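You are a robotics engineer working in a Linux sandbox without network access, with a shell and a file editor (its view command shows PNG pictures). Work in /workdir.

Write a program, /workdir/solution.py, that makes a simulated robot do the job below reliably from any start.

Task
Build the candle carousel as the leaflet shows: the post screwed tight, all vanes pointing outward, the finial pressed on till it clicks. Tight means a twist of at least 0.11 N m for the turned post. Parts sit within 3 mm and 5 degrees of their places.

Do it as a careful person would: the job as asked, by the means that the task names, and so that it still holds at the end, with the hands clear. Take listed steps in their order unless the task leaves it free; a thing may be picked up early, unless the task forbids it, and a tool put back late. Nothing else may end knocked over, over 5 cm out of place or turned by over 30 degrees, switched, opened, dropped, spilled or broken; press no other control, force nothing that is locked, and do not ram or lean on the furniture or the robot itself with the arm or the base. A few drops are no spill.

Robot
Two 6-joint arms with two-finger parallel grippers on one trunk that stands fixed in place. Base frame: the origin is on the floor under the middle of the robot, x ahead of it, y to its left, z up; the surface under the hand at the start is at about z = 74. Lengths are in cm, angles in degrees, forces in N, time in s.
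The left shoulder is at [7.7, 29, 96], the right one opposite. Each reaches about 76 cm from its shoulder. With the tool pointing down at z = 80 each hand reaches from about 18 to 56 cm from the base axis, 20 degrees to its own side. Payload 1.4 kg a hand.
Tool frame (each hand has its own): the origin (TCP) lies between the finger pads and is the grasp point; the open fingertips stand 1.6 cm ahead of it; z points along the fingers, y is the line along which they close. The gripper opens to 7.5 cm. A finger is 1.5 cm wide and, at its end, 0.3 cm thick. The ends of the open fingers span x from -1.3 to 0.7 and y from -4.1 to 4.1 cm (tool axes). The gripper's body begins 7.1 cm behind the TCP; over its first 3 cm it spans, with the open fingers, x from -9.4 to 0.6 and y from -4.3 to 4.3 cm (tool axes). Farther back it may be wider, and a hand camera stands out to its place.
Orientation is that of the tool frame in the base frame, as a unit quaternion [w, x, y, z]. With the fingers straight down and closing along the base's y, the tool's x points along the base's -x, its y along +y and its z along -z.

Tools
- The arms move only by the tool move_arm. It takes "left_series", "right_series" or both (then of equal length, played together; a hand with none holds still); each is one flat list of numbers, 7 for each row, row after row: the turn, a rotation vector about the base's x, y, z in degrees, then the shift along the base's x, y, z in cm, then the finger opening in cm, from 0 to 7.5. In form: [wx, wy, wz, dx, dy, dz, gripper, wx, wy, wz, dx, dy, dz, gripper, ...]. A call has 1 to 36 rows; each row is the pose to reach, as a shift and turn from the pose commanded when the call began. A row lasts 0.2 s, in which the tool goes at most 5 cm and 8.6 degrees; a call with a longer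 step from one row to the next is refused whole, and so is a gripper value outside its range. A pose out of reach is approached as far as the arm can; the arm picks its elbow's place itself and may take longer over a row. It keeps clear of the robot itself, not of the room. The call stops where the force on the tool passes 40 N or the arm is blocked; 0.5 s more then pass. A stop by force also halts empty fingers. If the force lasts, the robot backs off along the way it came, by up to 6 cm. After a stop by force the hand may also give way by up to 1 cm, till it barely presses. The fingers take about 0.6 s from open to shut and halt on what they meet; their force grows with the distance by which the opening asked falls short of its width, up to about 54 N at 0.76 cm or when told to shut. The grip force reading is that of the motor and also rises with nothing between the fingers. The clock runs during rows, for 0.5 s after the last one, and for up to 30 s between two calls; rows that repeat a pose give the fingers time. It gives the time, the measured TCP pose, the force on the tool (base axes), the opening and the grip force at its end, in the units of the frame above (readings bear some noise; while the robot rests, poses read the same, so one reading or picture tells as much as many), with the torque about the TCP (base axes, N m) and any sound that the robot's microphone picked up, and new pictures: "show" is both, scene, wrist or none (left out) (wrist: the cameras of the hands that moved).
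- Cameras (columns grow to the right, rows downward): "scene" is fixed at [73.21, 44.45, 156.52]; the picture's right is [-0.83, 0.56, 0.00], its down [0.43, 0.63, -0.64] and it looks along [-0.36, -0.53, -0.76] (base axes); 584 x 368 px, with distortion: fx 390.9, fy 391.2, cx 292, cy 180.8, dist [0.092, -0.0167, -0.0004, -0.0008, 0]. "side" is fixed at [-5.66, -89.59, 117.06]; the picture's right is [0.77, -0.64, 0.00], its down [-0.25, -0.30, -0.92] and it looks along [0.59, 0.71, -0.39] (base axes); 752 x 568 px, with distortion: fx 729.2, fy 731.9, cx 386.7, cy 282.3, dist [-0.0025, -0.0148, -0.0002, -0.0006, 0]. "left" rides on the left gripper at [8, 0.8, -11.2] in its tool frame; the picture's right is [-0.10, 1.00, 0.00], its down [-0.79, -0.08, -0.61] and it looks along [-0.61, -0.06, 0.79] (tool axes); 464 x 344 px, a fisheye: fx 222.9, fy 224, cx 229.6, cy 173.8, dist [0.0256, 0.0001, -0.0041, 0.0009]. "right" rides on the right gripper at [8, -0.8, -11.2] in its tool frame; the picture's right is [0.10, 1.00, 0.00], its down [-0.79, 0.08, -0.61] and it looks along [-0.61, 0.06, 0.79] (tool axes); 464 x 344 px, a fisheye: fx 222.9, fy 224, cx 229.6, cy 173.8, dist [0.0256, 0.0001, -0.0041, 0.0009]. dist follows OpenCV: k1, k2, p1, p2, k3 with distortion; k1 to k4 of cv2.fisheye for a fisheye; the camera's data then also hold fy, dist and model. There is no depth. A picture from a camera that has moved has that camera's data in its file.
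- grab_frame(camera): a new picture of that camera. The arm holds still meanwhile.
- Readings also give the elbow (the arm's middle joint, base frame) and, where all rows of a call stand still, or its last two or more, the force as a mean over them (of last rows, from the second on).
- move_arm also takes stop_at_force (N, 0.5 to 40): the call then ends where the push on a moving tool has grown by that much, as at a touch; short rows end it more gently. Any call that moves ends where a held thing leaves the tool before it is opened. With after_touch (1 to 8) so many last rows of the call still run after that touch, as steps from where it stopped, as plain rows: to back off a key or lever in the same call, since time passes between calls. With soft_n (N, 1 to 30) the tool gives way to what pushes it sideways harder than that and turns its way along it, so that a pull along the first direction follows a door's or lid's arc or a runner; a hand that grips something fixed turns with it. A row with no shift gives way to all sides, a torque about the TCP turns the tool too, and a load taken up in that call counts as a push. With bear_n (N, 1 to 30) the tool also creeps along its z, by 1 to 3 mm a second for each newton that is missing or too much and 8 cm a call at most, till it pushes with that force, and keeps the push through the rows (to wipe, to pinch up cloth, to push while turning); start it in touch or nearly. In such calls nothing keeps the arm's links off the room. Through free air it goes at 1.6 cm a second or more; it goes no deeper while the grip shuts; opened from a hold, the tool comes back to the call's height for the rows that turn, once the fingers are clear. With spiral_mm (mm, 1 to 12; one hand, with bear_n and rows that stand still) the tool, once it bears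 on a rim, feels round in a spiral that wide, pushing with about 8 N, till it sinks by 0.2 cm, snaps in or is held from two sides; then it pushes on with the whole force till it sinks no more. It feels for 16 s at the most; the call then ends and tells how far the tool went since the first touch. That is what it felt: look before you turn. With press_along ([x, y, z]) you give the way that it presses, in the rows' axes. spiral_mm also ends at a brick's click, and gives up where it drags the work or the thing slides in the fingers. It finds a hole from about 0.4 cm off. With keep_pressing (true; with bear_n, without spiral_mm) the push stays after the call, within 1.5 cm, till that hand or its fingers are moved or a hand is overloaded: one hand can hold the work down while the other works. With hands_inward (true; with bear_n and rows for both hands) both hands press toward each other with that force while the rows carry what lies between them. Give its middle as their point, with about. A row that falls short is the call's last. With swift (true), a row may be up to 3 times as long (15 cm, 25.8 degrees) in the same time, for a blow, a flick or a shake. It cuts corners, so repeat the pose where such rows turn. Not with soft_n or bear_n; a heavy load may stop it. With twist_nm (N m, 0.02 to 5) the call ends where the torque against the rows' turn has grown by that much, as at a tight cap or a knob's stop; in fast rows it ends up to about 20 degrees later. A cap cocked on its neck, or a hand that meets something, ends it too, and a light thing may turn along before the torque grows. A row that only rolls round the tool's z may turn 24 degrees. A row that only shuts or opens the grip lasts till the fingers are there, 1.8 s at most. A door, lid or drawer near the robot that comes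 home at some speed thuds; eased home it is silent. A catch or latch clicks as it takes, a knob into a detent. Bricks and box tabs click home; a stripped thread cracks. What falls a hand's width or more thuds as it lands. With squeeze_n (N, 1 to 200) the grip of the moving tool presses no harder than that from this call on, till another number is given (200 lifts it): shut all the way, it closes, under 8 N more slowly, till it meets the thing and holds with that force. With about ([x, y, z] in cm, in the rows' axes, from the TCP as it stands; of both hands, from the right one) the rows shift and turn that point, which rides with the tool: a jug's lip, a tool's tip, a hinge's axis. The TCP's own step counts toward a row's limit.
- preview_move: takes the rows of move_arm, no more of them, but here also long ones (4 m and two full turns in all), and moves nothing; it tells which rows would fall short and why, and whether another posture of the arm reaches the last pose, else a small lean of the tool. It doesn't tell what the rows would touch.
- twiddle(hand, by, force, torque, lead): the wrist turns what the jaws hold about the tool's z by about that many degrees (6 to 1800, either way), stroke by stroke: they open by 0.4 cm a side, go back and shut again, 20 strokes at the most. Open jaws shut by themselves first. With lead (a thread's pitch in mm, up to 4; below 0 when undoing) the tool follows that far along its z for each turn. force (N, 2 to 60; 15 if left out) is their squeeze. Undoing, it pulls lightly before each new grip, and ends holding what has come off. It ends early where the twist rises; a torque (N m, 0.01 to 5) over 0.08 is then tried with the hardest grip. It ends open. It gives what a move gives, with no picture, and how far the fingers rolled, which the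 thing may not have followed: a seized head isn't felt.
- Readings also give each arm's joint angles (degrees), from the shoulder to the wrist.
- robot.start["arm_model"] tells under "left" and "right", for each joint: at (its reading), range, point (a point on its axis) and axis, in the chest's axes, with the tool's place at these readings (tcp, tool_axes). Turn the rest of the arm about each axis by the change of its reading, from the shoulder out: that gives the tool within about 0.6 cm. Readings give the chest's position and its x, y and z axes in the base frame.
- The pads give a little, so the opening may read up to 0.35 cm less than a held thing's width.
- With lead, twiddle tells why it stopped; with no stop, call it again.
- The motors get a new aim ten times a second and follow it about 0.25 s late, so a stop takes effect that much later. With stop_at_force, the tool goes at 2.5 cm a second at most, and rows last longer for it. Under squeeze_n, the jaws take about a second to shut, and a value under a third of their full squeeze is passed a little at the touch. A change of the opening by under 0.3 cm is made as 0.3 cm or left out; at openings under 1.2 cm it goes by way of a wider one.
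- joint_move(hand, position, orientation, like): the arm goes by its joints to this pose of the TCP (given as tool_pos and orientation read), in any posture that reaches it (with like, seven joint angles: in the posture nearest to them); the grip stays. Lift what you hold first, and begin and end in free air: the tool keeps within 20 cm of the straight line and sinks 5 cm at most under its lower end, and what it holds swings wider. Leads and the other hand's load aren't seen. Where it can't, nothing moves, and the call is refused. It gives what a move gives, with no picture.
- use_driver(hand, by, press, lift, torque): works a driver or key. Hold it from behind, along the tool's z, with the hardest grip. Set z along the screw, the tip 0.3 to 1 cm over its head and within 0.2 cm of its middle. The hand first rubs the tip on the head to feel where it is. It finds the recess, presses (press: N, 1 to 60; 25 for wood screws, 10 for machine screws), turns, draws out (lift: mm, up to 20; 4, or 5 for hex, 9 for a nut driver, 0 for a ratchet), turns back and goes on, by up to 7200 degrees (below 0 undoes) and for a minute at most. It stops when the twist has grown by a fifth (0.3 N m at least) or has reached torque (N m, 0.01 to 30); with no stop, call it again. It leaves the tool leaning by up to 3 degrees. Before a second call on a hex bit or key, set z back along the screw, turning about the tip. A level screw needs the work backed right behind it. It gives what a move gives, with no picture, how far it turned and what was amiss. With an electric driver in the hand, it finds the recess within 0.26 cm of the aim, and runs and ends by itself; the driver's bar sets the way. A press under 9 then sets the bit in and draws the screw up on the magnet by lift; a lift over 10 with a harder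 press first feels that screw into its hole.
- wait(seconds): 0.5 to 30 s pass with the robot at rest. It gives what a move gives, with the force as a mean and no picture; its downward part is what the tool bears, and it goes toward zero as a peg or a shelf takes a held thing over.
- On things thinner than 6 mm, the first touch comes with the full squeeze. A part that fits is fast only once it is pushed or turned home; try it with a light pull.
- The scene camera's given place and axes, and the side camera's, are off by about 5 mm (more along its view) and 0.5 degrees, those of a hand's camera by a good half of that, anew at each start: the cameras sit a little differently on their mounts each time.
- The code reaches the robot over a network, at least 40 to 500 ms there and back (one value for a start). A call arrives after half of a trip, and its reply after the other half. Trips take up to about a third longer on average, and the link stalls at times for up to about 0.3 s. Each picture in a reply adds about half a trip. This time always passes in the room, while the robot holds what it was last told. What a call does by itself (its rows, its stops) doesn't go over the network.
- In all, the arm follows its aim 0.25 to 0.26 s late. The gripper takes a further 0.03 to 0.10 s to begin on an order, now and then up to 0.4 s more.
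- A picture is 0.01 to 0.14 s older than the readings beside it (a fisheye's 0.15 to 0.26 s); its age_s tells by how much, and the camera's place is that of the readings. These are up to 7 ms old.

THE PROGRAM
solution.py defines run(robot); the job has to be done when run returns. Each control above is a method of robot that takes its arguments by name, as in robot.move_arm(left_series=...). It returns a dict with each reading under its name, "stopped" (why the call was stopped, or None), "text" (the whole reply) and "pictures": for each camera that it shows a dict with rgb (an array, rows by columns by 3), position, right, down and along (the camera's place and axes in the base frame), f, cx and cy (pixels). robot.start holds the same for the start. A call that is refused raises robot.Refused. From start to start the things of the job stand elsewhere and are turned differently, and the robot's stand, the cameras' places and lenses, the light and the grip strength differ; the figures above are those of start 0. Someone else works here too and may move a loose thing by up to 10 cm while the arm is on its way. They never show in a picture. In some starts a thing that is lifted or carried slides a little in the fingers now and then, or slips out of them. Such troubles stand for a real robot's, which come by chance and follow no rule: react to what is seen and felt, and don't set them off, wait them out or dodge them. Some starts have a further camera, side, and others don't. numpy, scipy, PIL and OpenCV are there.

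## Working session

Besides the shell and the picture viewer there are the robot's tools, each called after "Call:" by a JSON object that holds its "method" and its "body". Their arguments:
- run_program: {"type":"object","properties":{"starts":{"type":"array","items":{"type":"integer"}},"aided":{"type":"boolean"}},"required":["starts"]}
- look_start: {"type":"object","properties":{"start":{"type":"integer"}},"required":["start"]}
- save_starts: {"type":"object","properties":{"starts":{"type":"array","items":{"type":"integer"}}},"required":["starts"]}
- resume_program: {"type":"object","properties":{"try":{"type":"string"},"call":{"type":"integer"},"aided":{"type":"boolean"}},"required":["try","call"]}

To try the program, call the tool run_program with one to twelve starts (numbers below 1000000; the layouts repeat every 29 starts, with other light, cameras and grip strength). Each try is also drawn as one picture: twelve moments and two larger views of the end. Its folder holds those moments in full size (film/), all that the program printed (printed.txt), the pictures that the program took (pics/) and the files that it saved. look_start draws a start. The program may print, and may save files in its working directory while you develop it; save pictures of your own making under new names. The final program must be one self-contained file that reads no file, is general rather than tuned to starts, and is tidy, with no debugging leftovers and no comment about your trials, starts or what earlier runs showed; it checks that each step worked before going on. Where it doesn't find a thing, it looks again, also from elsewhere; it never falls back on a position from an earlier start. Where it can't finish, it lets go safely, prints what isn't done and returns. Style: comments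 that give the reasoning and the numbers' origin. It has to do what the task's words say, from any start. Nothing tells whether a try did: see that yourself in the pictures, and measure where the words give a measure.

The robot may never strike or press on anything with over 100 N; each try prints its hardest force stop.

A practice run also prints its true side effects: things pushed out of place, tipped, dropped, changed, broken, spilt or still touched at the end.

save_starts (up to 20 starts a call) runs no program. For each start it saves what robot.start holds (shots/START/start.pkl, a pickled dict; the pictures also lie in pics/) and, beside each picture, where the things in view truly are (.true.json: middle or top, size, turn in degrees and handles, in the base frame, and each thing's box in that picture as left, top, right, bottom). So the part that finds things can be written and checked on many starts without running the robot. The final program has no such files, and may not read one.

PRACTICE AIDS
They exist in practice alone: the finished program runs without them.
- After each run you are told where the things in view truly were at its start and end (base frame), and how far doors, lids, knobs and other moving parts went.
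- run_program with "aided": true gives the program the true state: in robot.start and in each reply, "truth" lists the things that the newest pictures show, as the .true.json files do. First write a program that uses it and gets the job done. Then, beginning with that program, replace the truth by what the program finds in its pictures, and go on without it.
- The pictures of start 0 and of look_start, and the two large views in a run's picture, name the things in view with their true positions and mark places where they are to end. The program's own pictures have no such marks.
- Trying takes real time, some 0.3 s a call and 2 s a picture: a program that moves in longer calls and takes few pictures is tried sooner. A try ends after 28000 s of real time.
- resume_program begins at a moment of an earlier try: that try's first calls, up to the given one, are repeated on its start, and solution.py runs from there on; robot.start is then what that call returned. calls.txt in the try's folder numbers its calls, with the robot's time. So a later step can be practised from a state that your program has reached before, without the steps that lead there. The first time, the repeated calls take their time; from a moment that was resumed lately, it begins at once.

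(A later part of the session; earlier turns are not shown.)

View /workdir/v/scene9.png

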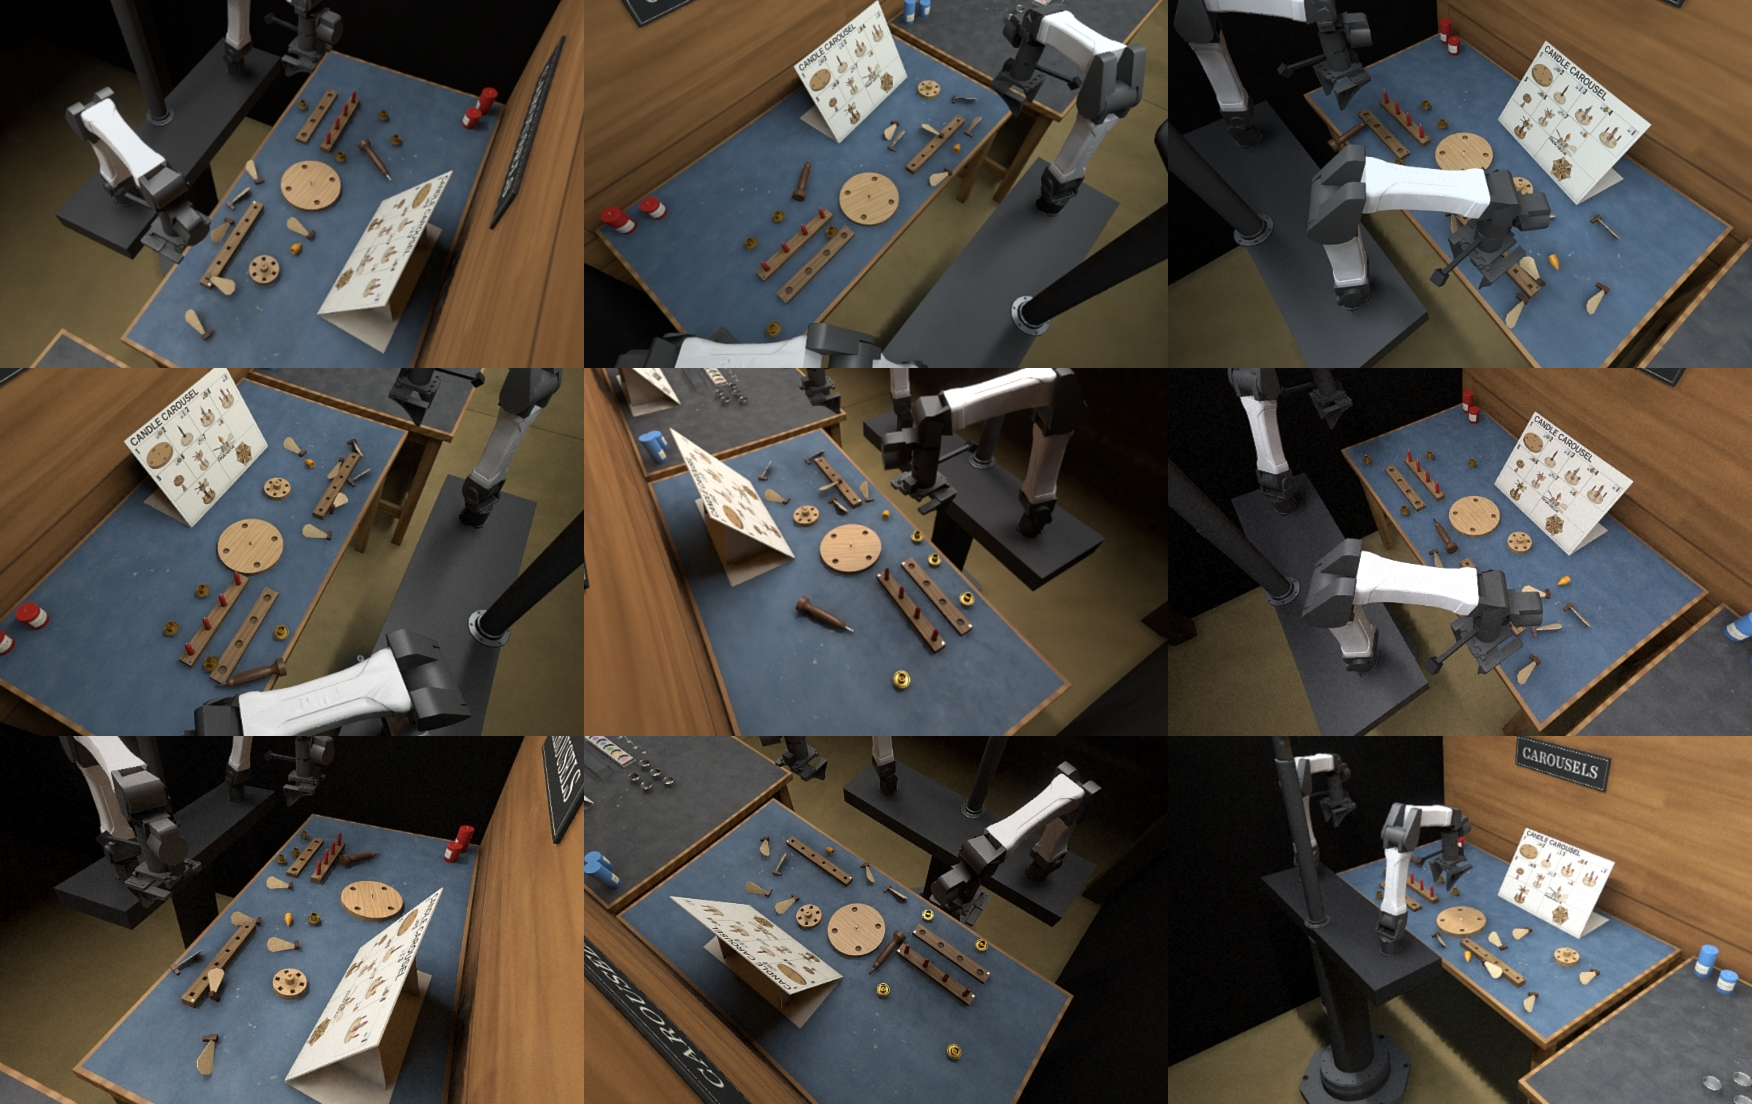

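```bash
cd /workdir; cat > truth.py <<'E'
import json,glob,pickle
def things(s):
    out=[]
    for f in sorted(glob.glob(f'shots/{s}/pics/*.true.json')):
        for t in json.load(open(f))['things']:
            if not any(o['name']==t['name'] and o['centre']==t['centre'] for o in out): out.append(t)
    return sorted(out,key=lambda t:t['name'])
def start(s): return pickle.load(open(f'shots/{s}/start.pkl','rb'))
E
python3 -c "
from truth import *
import collections
for s in range(40):
    T=things(s); d=start(s)
    print(s,list(d['pictures']), d['pictures']['scene']['position'], d['chest position'], dict(collections.Counter(t['name'].split()[-1] for t in T)))
    if s<29:
      print('    ',[(t['name'].split()[-1],t['centre'],t['yaw'],t['tilt']) for t in T if t['name'].split()[-1] in('base','hub')], sorted(t['tilt'] for t in T if 'wooden vane' in t['name']), [t['tilt'] for t in T if 'socket' in t['name']], [t['tilt'] for t in T if 'taper' in t['name']])
"
```

```text
0 ['scene', 'right', 'left', 'side'] [ 73.21  44.45 156.52] [-0.03, 0.01, 96.01] {'socket': 4, 'base': 1, 'taper': 4, 'hub': 1, 'vane': 6}
     [('base', [52.4, -12.8, 75.5], -4.0, 0), ('hub', [53.3, -29.1, 76.4], -92.0, 0)] [29, 82, 82, 82, 82, 82] [0, 0, 0, 0] [0, 0, 0, 0]
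1 ['scene', 'right', 'left', 'side'] [ 67.68  57.55 153.63] [-0.02, 0.02, 96.0] {'socket': 4, 'base': 1, 'taper': 4, 'hub': 1, 'vane': 6}
     [('base', [64.1, 10.9, 75.5], 4.0, 0), ('hub', [53.4, -20.6, 76.4], -45.0, 0)] [2, 82, 82, 82, 82, 82] [0, 6, 0, 0] [0, 0, 0, 0]
2 ['scene', 'right', 'left', 'side'] [ 68.88 -73.07 154.79] [-0.02, 0.0, 96.01] {'socket': 4, 'base': 1, 'taper': 4, 'hub': 1, 'vane': 6}
     [('base', [49.4, -2.4, 75.5], -71.0, 0), ('hub', [57.2, -29.8, 76.4], 168.0, 0)] [82, 82, 82, 82, 82, 82] [0, 0, 0, 0] [0, 0, 0, 0]
3 ['scene', 'right', 'left', 'side'] [ 16.94 -68.93 168.17] [-0.01, -0.03, 96.0] {'socket': 4, 'base': 1, 'taper': 4, 'hub': 1, 'vane': 6}
     [('base', [52.6, -2.8, 75.5], -88.0, 0), ('hub', [52.9, -20.5, 76.4], -113.0, 0)] [2, 82, 82, 82, 82, 82] [0, 0, 0, 0] [0, 0, 0, 0]
4 ['scene', 'right', 'left', 'side'] [ 21.6  -79.9  142.73] [0.01, 0.01, 95.99] {'socket': 4, 'base': 1, 'taper': 4, 'hub': 1, 'vane': 6}
     [('base', [54.3, 4.8, 75.5], 24.0, 0), ('hub', [59.0, -16.3, 76.4], -81.0, 0)] [2, 82, 82, 82, 82, 82] [6, 0, 0, 0] [0, 0, 0, 0]
5 ['scene', 'right', 'left', 'side'] [ 75.32 -90.22 141.95] [-0.02, 0.01, 96.0] {'socket': 4, 'base': 1, 'taper': 4, 'hub': 1, 'vane': 6}
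     [('base', [42.8, -12.8, 75.5], -89.0, 0), ('hub', [60.8, 4.5, 76.4], -19.0, 0)] [2, 2, 82, 82, 82, 82] [0, 0, 0, 0] [0, 0, 0, 0]
6 ['scene', 'right', 'left', 'side'] [  12.36 -122.32  160.54] [0.02, -0.01, 96.01] {'socket': 4, 'base': 1, 'taper': 4, 'hub': 1, 'vane': 6}
     [('base', [55.4, -6.2, 75.5], 171.0, 0), ('hub', [60.7, -27.8, 76.4], 2.0, 0)] [82, 82, 82, 82, 82, 82] [0, 0, 0, 0] [0, 0, 0, 0]
7 ['scene', 'right', 'left', 'side'] [ -8.35 -91.37 142.31] [-0.02, -0.0, 95.99] {'socket': 4, 'base': 1, 'taper': 4, 'hub': 1, 'vane': 6}
     [('base', [50.3, -11.6, 75.5], -93.0, 0), ('hub', [57.5, -34.7, 76.4], -60.0, 0)] [82, 82, 82, 82, 82, 82] [0, 0, 0, 0] [0, 0, 0, 0]
8 ['scene', 'right', 'left', 'side'] [  9.63 -40.19 176.78] [-0.0, -0.0, 96.0] {'socket': 4, 'base': 1, 'taper': 4, 'hub': 1, 'vane': 6}
     [('base', [66.9, 26.3, 75.5], -5.0, 0), ('hub', [55.0, 1.5, 76.4], -171.0, 0)] [2, 82, 82, 82, 82, 82] [0, 6, 0, 0] [0, 0, 0, 0]
9 ['scene', 'right', 'left', 'side'] [ 82.12 -75.74 197.38] [0.0, 0.0, 96.01] {'socket': 4, 'base': 1, 'taper': 4, 'hub': 1, 'vane': 6}
     [('base', [47.5, 4.3, 75.5], -93.0, 0), ('hub', [48.6, -28.1, 76.4], 0.0, 0)] [2, 82, 82, 82, 82, 82] [0, 0, 0, 0] [0, 0, 0, 0]
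10 ['scene', 'right', 'left', 'side'] [  8.56  38.97 179.08] [0.01, 0.01, 96.0] {'socket': 4, 'base': 1, 'taper': 4, 'hub': 1, 'vane': 6}
     [('base', [49.4, -2.6, 75.5], -107.0, 0), ('hub', [64.4, -53.8, 76.4], 176.0, 0)] [2, 82, 82, 82, 82, 82] [0, 0, 0, 14] [0, 0, 0, 0]
11 ['scene', 'right', 'left', 'side'] [  6.7  -66.04 167.69] [-0.01, -0.01, 96.0] {'socket': 4, 'base': 1, 'taper': 4, 'hub': 1, 'vane': 6}
     [('base', [56.9, -7.6, 75.5], -88.0, 0), ('hub', [61.1, -29.1, 76.4], -84.0, 0)] [41, 82, 82, 82, 82, 82] [0, 0, 0, 0] [0, 0, 0, 0]
12 ['scene', 'right', 'left', 'side'] [ 17.76  53.   172.24] [-0.0, -0.01, 95.99] {'socket': 4, 'base': 1, 'taper': 4, 'hub': 1, 'vane': 6}
     [('base', [59.1, -0.5, 75.5], -90.0, 0), ('hub', [62.9, -23.8, 76.4], -77.0, 0)] [12, 15, 82, 82, 82, 82] [0, 0, 0, 16] [0, 0, 0, 0]
13 ['scene', 'right', 'left', 'side'] [ 76.72  61.85 157.69] [0.02, -0.0, 96.01] {'socket': 4, 'base': 1, 'taper': 4, 'hub': 1, 'vane': 6}
     [('base', [48.0, 0.9, 75.5], -25.0, 0), ('hub', [53.7, -19.3, 76.4], 83.0, 0)] [2, 82, 82, 82, 82, 82] [0, 0, 0, 0] [0, 0, 0, 0]
14 ['scene', 'right', 'left', 'side'] [ 13.2  -61.31 167.72] [-0.0, -0.0, 96.0] {'socket': 4, 'base': 1, 'taper': 4, 'hub': 1, 'vane': 6}
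     [('base', [61.1, 0.0, 75.5], -85.0, 0), ('hub', [67.1, -19.1, 76.4], -33.0, 0)] [82, 82, 82, 82, 82, 82] [0, 0, 0, 0] [0, 0, 0, 0]
15 ['scene', 'right', 'left', 'side'] [ 85.16 -92.95 147.44] [-0.0, -0.01, 95.98] {'socket': 4, 'base': 1, 'taper': 4, 'hub': 1, 'vane': 6}
     [('base', [70.4, 2.0, 75.5], 115.0, 0), ('hub', [60.8, -39.4, 76.4], 8.0, 0)] [28, 82, 82, 82, 82, 82] [0, 0, 0, 0] [0, 0, 0, 0]
16 ['scene', 'right', 'left', 'side'] [ 87.45  28.95 177.93] [0.0, 0.02, 95.99] {'socket': 4, 'base': 1, 'taper': 4, 'hub': 1, 'vane': 6}
     [('base', [54.0, -5.7, 75.5], -90.0, 0), ('hub', [60.3, -21.4, 76.4], 89.0, 0)] [82, 82, 82, 82, 82, 82] [0, 0, 0, 0] [0, 0, 0, 0]
17 ['scene', 'right', 'left', 'side'] [ -55.93 -142.41  181.2 ] [0.01, -0.0, 96.0] {'socket': 4, 'base': 1, 'taper': 4, 'hub': 1, 'vane': 6}
     [('base', [44.1, -18.6, 75.5], 9.0, 0), ('hub', [58.4, -59.2, 76.4], -80.0, 0)] [14, 82, 82, 82, 82, 82] [0, 0, 0, 0] [0, 0, 0, 0]
18 ['scene', 'right', 'left', 'side'] [ 68.14 -71.62 179.42] [0.02, 0.01, 95.99] {'socket': 4, 'base': 1, 'taper': 4, 'hub': 1, 'vane': 6}
     [('base', [56.7, -16.6, 75.5], -93.0, 0), ('hub', [35.1, -20.4, 76.4], 156.0, 0)] [29, 82, 82, 82, 82, 82] [0, 0, 0, 0] [0, 0, 0, 0]
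19 ['scene', 'right', 'left', 'side'] [ 70.73 -76.3  151.82] [-0.03, -0.0, 96.0] {'socket': 4, 'base': 1, 'taper': 4, 'hub': 1, 'vane': 6}
     [('base', [44.5, -3.5, 75.5], 94.0, 0), ('hub', [50.9, -35.6, 76.4], -93.0, 0)] [82, 82, 82, 82, 82, 82] [0, 0, 0, 0] [0, 0, 0, 0]
20 ['scene', 'right', 'left', 'side'] [  53.69 -146.78  191.3 ] [-0.0, -0.01, 95.99] {'socket': 4, 'base': 1, 'taper': 4, 'hub': 1, 'vane': 6}
     [('base', [47.4, -4.4, 75.5], -98.0, 0), ('hub', [61.3, -27.3, 76.4], 13.0, 0)] [2, 82, 82, 82, 82, 82] [0, 0, 0, 0] [0, 0, 0, 0]
21 ['scene', 'right', 'left', 'side'] [  70.04 -129.87  168.02] [0.01, -0.01, 96.01] {'socket': 4, 'base': 1, 'taper': 4, 'hub': 1, 'vane': 6}
     [('base', [48.4, -11.0, 75.5], -90.0, 0), ('hub', [51.8, -30.3, 76.4], -33.0, 0)] [82, 82, 82, 82, 82, 82] [0, 0, 0, 0] [0, 0, 0, 0]
22 ['scene', 'right', 'left', 'side'] [ 82.62  43.88 167.83] [0.01, -0.0, 96.01] {'socket': 4, 'base': 1, 'taper': 4, 'hub': 1, 'vane': 6}
     [('base', [47.9, -13.8, 75.5], -97.0, 0), ('hub', [59.9, -34.4, 76.4], 0.0, 0)] [82, 82, 82, 82, 82, 82] [0, 0, 0, 0] [0, 0, 0, 0]
23 ['scene', 'right', 'left', 'side'] [ 78.25  56.77 155.73] [0.0, -0.01, 96.0] {'socket': 4, 'base': 1, 'taper': 4, 'hub': 1, 'vane': 6}
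     [('base', [50.1, 5.1, 75.5], -20.0, 0), ('hub', [55.7, -20.0, 76.4], -95.0, 0)] [2, 82, 82, 82, 82, 82] [0, 0, 0, 0] [0, 0, 0, 0]
24 ['scene', 'right', 'left', 'side'] [ 19.08 -53.51 173.74] [-0.01, -0.0, 96.0] {'socket': 4, 'base': 1, 'taper': 4, 'hub': 1, 'vane': 6}
     [('base', [58.6, -9.5, 75.5], -178.0, 0), ('hub', [64.8, -28.4, 76.4], 171.0, 0)] [82, 82, 82, 82, 82, 82] [0, 0, 0, 0] [0, 0, 0, 0]
25 ['scene', 'right', 'left', 'side'] [ -3.78 -82.8  141.35] [0.01, -0.02, 96.0] {'socket': 4, 'base': 1, 'taper': 4, 'hub': 1, 'vane': 6}
     [('base', [38.0, -5.3, 75.5], -118.0, 0), ('hub', [56.4, -27.3, 76.4], -20.0, 0)] [2, 2, 82, 82, 82, 82] [0, 0, 0, 0] [0, 0, 0, 0]
26 ['scene', 'right', 'left', 'side'] [ 75.41 -90.35 190.81] [-0.02, 0.03, 96.01] {'socket': 4, 'base': 1, 'taper': 4, 'hub': 1, 'vane': 6}
     [('base', [53.9, 1.4, 75.5], 100.0, 0), ('hub', [51.2, -21.2, 76.4], -51.0, 0)] [45, 82, 82, 82, 82, 82] [0, 0, 0, 0] [0, 0, 0, 0]
27 ['scene', 'right', 'left', 'side'] [ 86.86 -59.92 163.04] [0.01, -0.01, 96.01] {'socket': 4, 'base': 1, 'taper': 4, 'hub': 1, 'vane': 6}
     [('base', [39.6, 1.0, 75.5], 18.0, 0), ('hub', [62.7, -15.4, 76.4], 95.0, 0)] [2, 82, 82, 82, 82, 82] [0, 0, 0, 0] [0, 0, 0, 0]
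28 ['scene', 'right', 'left', 'side'] [ 80.88 -66.03 152.6 ] [0.0, -0.01, 96.0] {'socket': 4, 'base': 1, 'taper': 4, 'hub': 1, 'vane': 6}
     [('base', [51.8, 7.6, 75.5], 106.0, 0), ('hub', [48.1, -14.0, 76.4], 154.0, 0)] [82, 82, 82, 82, 82, 82] [0, 0, 0, 0] [0, 0, 0, 0]
29 ['scene', 'right', 'left', 'side'] [  69.81 -114.88  172.2 ] [-0.0, 0.01, 96.01] {'socket': 4, 'base': 1, 'taper': 4, 'hub': 1, 'vane': 6}
30 ['scene', 'right', 'left', 'side'] [ 68.66 -56.72 164.56] [0.0, 0.0, 96.0] {'socket': 4, 'base': 1, 'taper': 4, 'hub': 1, 'vane': 6}
31 ['scene', 'right', 'left', 'side'] [  82.29 -108.54  163.57] [0.01, 0.01, 96.0] {'socket': 4, 'base': 1, 'taper': 4, 'hub': 1, 'vane': 6}
32 ['scene', 'right', 'left', 'side'] [ 78.93 -85.25 152.55] [0.01, -0.02, 96.0] {'socket': 4, 'base': 1, 'taper': 4, 'hub': 1, 'vane': 6}
33 ['scene', 'right', 'left', 'side'] [ 72.84 -48.23 170.63] [0.01, -0.02, 96.02] {'socket': 4, 'base': 1, 'taper': 4, 'hub': 1, 'vane': 6}
34 ['scene', 'right', 'left', 'side'] [ 45.48 -83.8  158.14] [-0.01, -0.02, 96.02] {'socket': 4, 'base': 1, 'taper': 4, 'hub': 1, 'vane': 6}
35 ['scene', 'right', 'left', 'side'] [ 17.48 -74.82 162.98] [0.01, 0.0, 96.01] {'socket': 4, 'base': 1, 'taper': 4, 'hub': 1, 'vane': 6}
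36 ['scene', 'right', 'left', 'side'] [ 73.1   48.86 168.21] [0.0, -0.01, 96.0] {'socket': 4, 'base': 1, 'taper': 4, 'hub': 1, 'vane': 6}
37 ['scene', 'right', 'left', 'side'] [ 84.15 -76.66 143.34] [0.01, 0.0, 96.0] {'socket': 4, 'base': 1, 'taper': 4, 'hub': 1, 'vane': 6}
38 ['scene', 'right', 'left', 'side'] [ 81.58  64.86 151.82] [0.01, -0.02, 95.99] {'socket': 4, 'base': 1, 'taper': 4, 'hub': 1, 'vane': 6}
39 ['scene', 'right', 'left', 'side'] [ 79.85 -91.58 144.93] [0.0, -0.0, 96.0] {'socket': 4, 'base': 1, 'taper': 4, 'hub': 1, 'vane': 6}
```

```bash
cd /workdir; python3 -c "
import cv2,numpy as np
ims=[cv2.imread(f'shots/{i}/pics/000_side.png') for i in range(30)]
for k in range(0,30,6):
    g=ims[k:k+6]
    cv2.imwrite(f'v/side{k}.png',np.vstack([np.hstack(g[j:j+3]) for j in (0,3)]))
from truth import *
for s in range(40):
    d=start(s); p=d['pictures']
    print(s,p['side']['position'],p['side']['f'],p['scene']['f'],p['left']['f'],p['right']['f'],d['left_tool_pos'],d['right_tool_pos'], d['arm_model']['left']['point'][0],d['arm_model']['right']['point'][0])
"
```

```text
0 [ -5.66 -89.59 117.06] 729.2 390.9 222.9 222.9 [31.27, 12.58, 95.81] [33.14, -21.65, 95.78] [6.0, 30.0, -4.09] [6.0, -30.0, -4.09]
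1 [ -8.92 -80.45 126.41] 679.8 363.8 222.9 222.9 [30.74, 25.0, 98.16] [28.85, -41.23, 95.34] [6.0, 30.0, -4.09] [6.0, -30.0, -4.09]
2 [ -12.08 -217.66  133.68] 773.1 324.0 222.9 222.9 [32.77, 22.52, 99.4] [27.85, -42.95, 98.3] [6.0, 30.0, -4.09] [6.0, -30.0, -4.09]
3 [ 85.39 -95.61 130.67] 719.8 342.2 222.9 222.9 [35.04, 18.48, 95.82] [27.98, -42.86, 95.59] [6.0, 30.0, -4.09] [6.0, -30.0, -4.09]
4 [  80.71 -118.61  132.34] 773.1 350.4 222.9 222.9 [30.21, 25.75, 102.37] [26.91, -1.95, 95.97] [6.0, 30.0, -4.09] [6.0, -30.0, -4.09]
5 [  -7.37 -123.81  136.54] 773.1 381.5 222.9 222.9 [26.25, 45.38, 95.66] [30.36, -13.68, 101.26] [6.0, 30.0, -4.09] [6.0, -30.0, -4.09]
6 [   8.25 -218.65  170.23] 773.1 492.4 222.9 222.9 [31.3, 12.53, 95.79] [30.55, -12.76, 95.79] [6.0, 30.0, -4.09] [6.0, -30.0, -4.09]
7 [  72.73 -101.05  133.99] 587.3 492.4 222.9 222.9 [27.21, 44.81, 95.43] [25.31, -47.62, 95.51] [6.0, 30.0, -4.09] [6.0, -30.0, -4.09]
8 [-56.88 -68.98 142.85] 773.1 407.4 222.9 222.9 [29.76, 26.64, 102.67] [30.76, -36.86, 95.63] [6.0, 30.0, -4.09] [6.0, -30.0, -4.09]
9 [ -6.99 -80.86 118.9 ] 694.1 472.3 222.9 222.9 [31.47, 23.92, 102.73] [29.28, -40.2, 98.03] [6.0, 30.0, -4.09] [6.0, -30.0, -4.09]
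10 [  24.43 -105.3   108.83] 740.5 367.4 222.9 222.9 [31.65, 53.52, 95.97] [26.84, -44.91, 99.57] [6.0, 30.0, -4.09] [6.0, -30.0, -4.09]
11 [  85.82 -139.8   123.27] 773.1 357.2 222.9 222.9 [29.48, 16.08, 98.37] [26.65, -45.19, 95.46] [6.0, 30.0, -4.09] [6.0, -30.0, -4.09]
12 [ -18.65 -117.31  135.18] 773.1 404.1 222.9 222.9 [23.91, 48.89, 98.0] [28.6, -43.66, 102.28] [6.0, 30.0, -4.09] [6.0, -30.0, -4.09]
13 [  -6.86 -159.01  154.47] 773.1 335.6 222.9 222.9 [30.0, 14.65, 98.27] [28.01, -43.12, 95.6] [6.0, 30.0, -4.09] [6.0, -30.0, -4.09]
14 [ -43.18 -138.29  159.02] 773.1 318.7 222.9 222.9 [31.4, 53.72, 95.77] [26.66, -45.32, 95.48] [6.0, 30.0, -4.09] [6.0, -30.0, -4.09]
15 [ -7.93 -97.35 108.58] 734.9 366.0 222.9 222.9 [35.07, 18.92, 95.88] [28.43, -42.91, 95.65] [6.0, 30.0, -4.09] [6.0, -30.0, -4.09]
16 [   2.95 -140.03  123.15] 773.1 339.0 222.9 222.9 [35.14, 18.07, 95.75] [26.85, -44.87, 99.37] [6.0, 30.0, -4.09] [6.0, -30.0, -4.09]
17 [   4.99 -111.85  119.45] 662.0 492.4 222.9 222.9 [26.37, 46.01, 100.06] [34.77, -19.52, 95.81] [6.0, 30.0, -4.09] [6.0, -30.0, -4.09]
18 [  12.55 -115.63  109.05] 707.1 352.7 222.9 222.9 [27.2, 44.49, 100.86] [36.79, -22.69, 95.71] [6.0, 30.0, -4.09] [6.0, -30.0, -4.09]
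19 [   5.89 -100.14  112.43] 677.1 363.8 222.9 222.9 [31.87, 23.78, 95.77] [29.15, -42.7, 101.21] [6.0, 30.0, -4.09] [6.0, -30.0, -4.09]
20 [  16.86 -131.85  113.99] 773.1 492.4 222.9 222.9 [26.95, 45.48, 101.83] [35.14, -17.94, 95.84] [6.0, 30.0, -4.09] [6.0, -30.0, -4.09]
21 [  15.19 -115.68  108.02] 750.1 483.3 222.9 222.9 [32.37, 7.53, 95.97] [24.34, -48.62, 98.94] [6.0, 30.0, -4.09] [6.0, -30.0, -4.09]
22 [  -2.78 -151.47  126.62] 773.1 356.0 222.9 222.9 [30.08, 14.41, 101.96] [26.8, -45.89, 99.86] [6.0, 30.0, -4.09] [6.0, -30.0, -4.09]
23 [  0.79 -89.72 108.21] 773.1 337.4 222.9 222.9 [32.13, 23.41, 95.86] [29.14, -40.61, 95.47] [6.0, 30.0, -4.09] [6.0, -30.0, -4.09]
24 [  35.17 -100.08  108.41] 703.6 361.7 222.9 222.9 [32.63, 52.12, 95.91] [26.25, -46.34, 95.69] [6.0, 30.0, -4.09] [6.0, -30.0, -4.09]
25 [  -1.09 -170.32  132.85] 773.1 492.4 222.9 222.9 [31.55, 53.57, 95.93] [32.15, -8.59, 95.95] [6.0, 30.0, -4.09] [6.0, -30.0, -4.09]
26 [ -9.53 -81.76 108.13] 761.0 482.4 222.9 222.9 [24.48, 48.04, 95.58] [34.32, -49.87, 95.87] [6.0, 30.0, -4.09] [6.0, -30.0, -4.09]
27 [ -29.29 -114.62  112.4 ] 773.1 355.7 222.9 222.9 [25.74, 47.25, 101.07] [26.77, -45.09, 95.67] [6.0, 30.0, -4.09] [6.0, -30.0, -4.09]
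28 [   4.78 -120.35  111.79] 773.1 365.1 222.9 222.9 [31.9, 23.44, 100.49] [28.84, -41.42, 95.48] [6.0, 30.0, -4.09] [6.0, -30.0, -4.09]
29 [  1.54 -97.08 111.86] 741.0 486.2 222.9 222.9 [28.11, 43.9, 100.25] [24.16, -48.49, 99.41] [6.0, 30.0, -4.09] [6.0, -30.0, -4.09]
30 [ -18.22 -160.82  130.94] 773.1 326.9 222.9 222.9 [31.76, 23.7, 100.03] [28.92, -41.04, 95.41] [6.0, 30.0, -4.09] [6.0, -30.0, -4.09]
31 [  3.46 -90.98 121.46] 644.8 492.4 222.9 222.9 [23.51, 49.03, 100.55] [31.41, -11.66, 95.9] [6.0, 30.0, -4.09] [6.0, -30.0, -4.09]
32 [  32.19 -106.9   110.58] 697.9 378.2 222.9 222.9 [32.33, 23.07, 100.73] [28.02, -42.85, 95.57] [6.0, 30.0, -4.09] [6.0, -30.0, -4.09]
33 [  4.97 -87.48 109.44] 764.1 349.5 222.9 222.9 [29.08, 27.03, 102.17] [29.92, -39.59, 99.55] [6.0, 30.0, -4.09] [6.0, -30.0, -4.09]
34 [ -30.77 -162.43  123.65] 773.1 325.8 222.9 222.9 [29.93, 14.66, 99.12] [25.83, -46.21, 95.6] [6.0, 30.0, -4.09] [6.0, -30.0, -4.09]
35 [  52.99 -108.21  114.09] 602.2 321.3 222.9 222.9 [31.28, 11.47, 95.87] [31.0, -11.59, 95.81] [6.0, 30.0, -4.09] [6.0, -30.0, -4.09]
36 [ -35.23 -173.82  123.75] 773.1 326.1 222.9 222.9 [31.15, 12.41, 95.69] [31.2, -53.81, 95.96] [6.0, 30.0, -4.09] [6.0, -30.0, -4.09]
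37 [ -8.68 -78.64 110.33] 701.7 369.3 222.9 222.9 [28.52, 34.54, 95.75] [30.75, -37.03, 95.55] [6.0, 30.0, -4.09] [6.0, -30.0, -4.09]
38 [ 12.42  35.28 214.42] 755.2 404.3 222.9 222.9 [32.56, 22.75, 95.65] [29.39, -40.01, 97.81] [6.0, 30.0, -4.09] [6.0, -30.0, -4.09]
39 [ -35.34 -212.13  143.08] 773.1 373.7 222.9 222.9 [31.67, 53.59, 95.95] [27.06, -45.05, 99.63] [6.0, 30.0, -4.09] [6.0, -30.0, -4.09]
```

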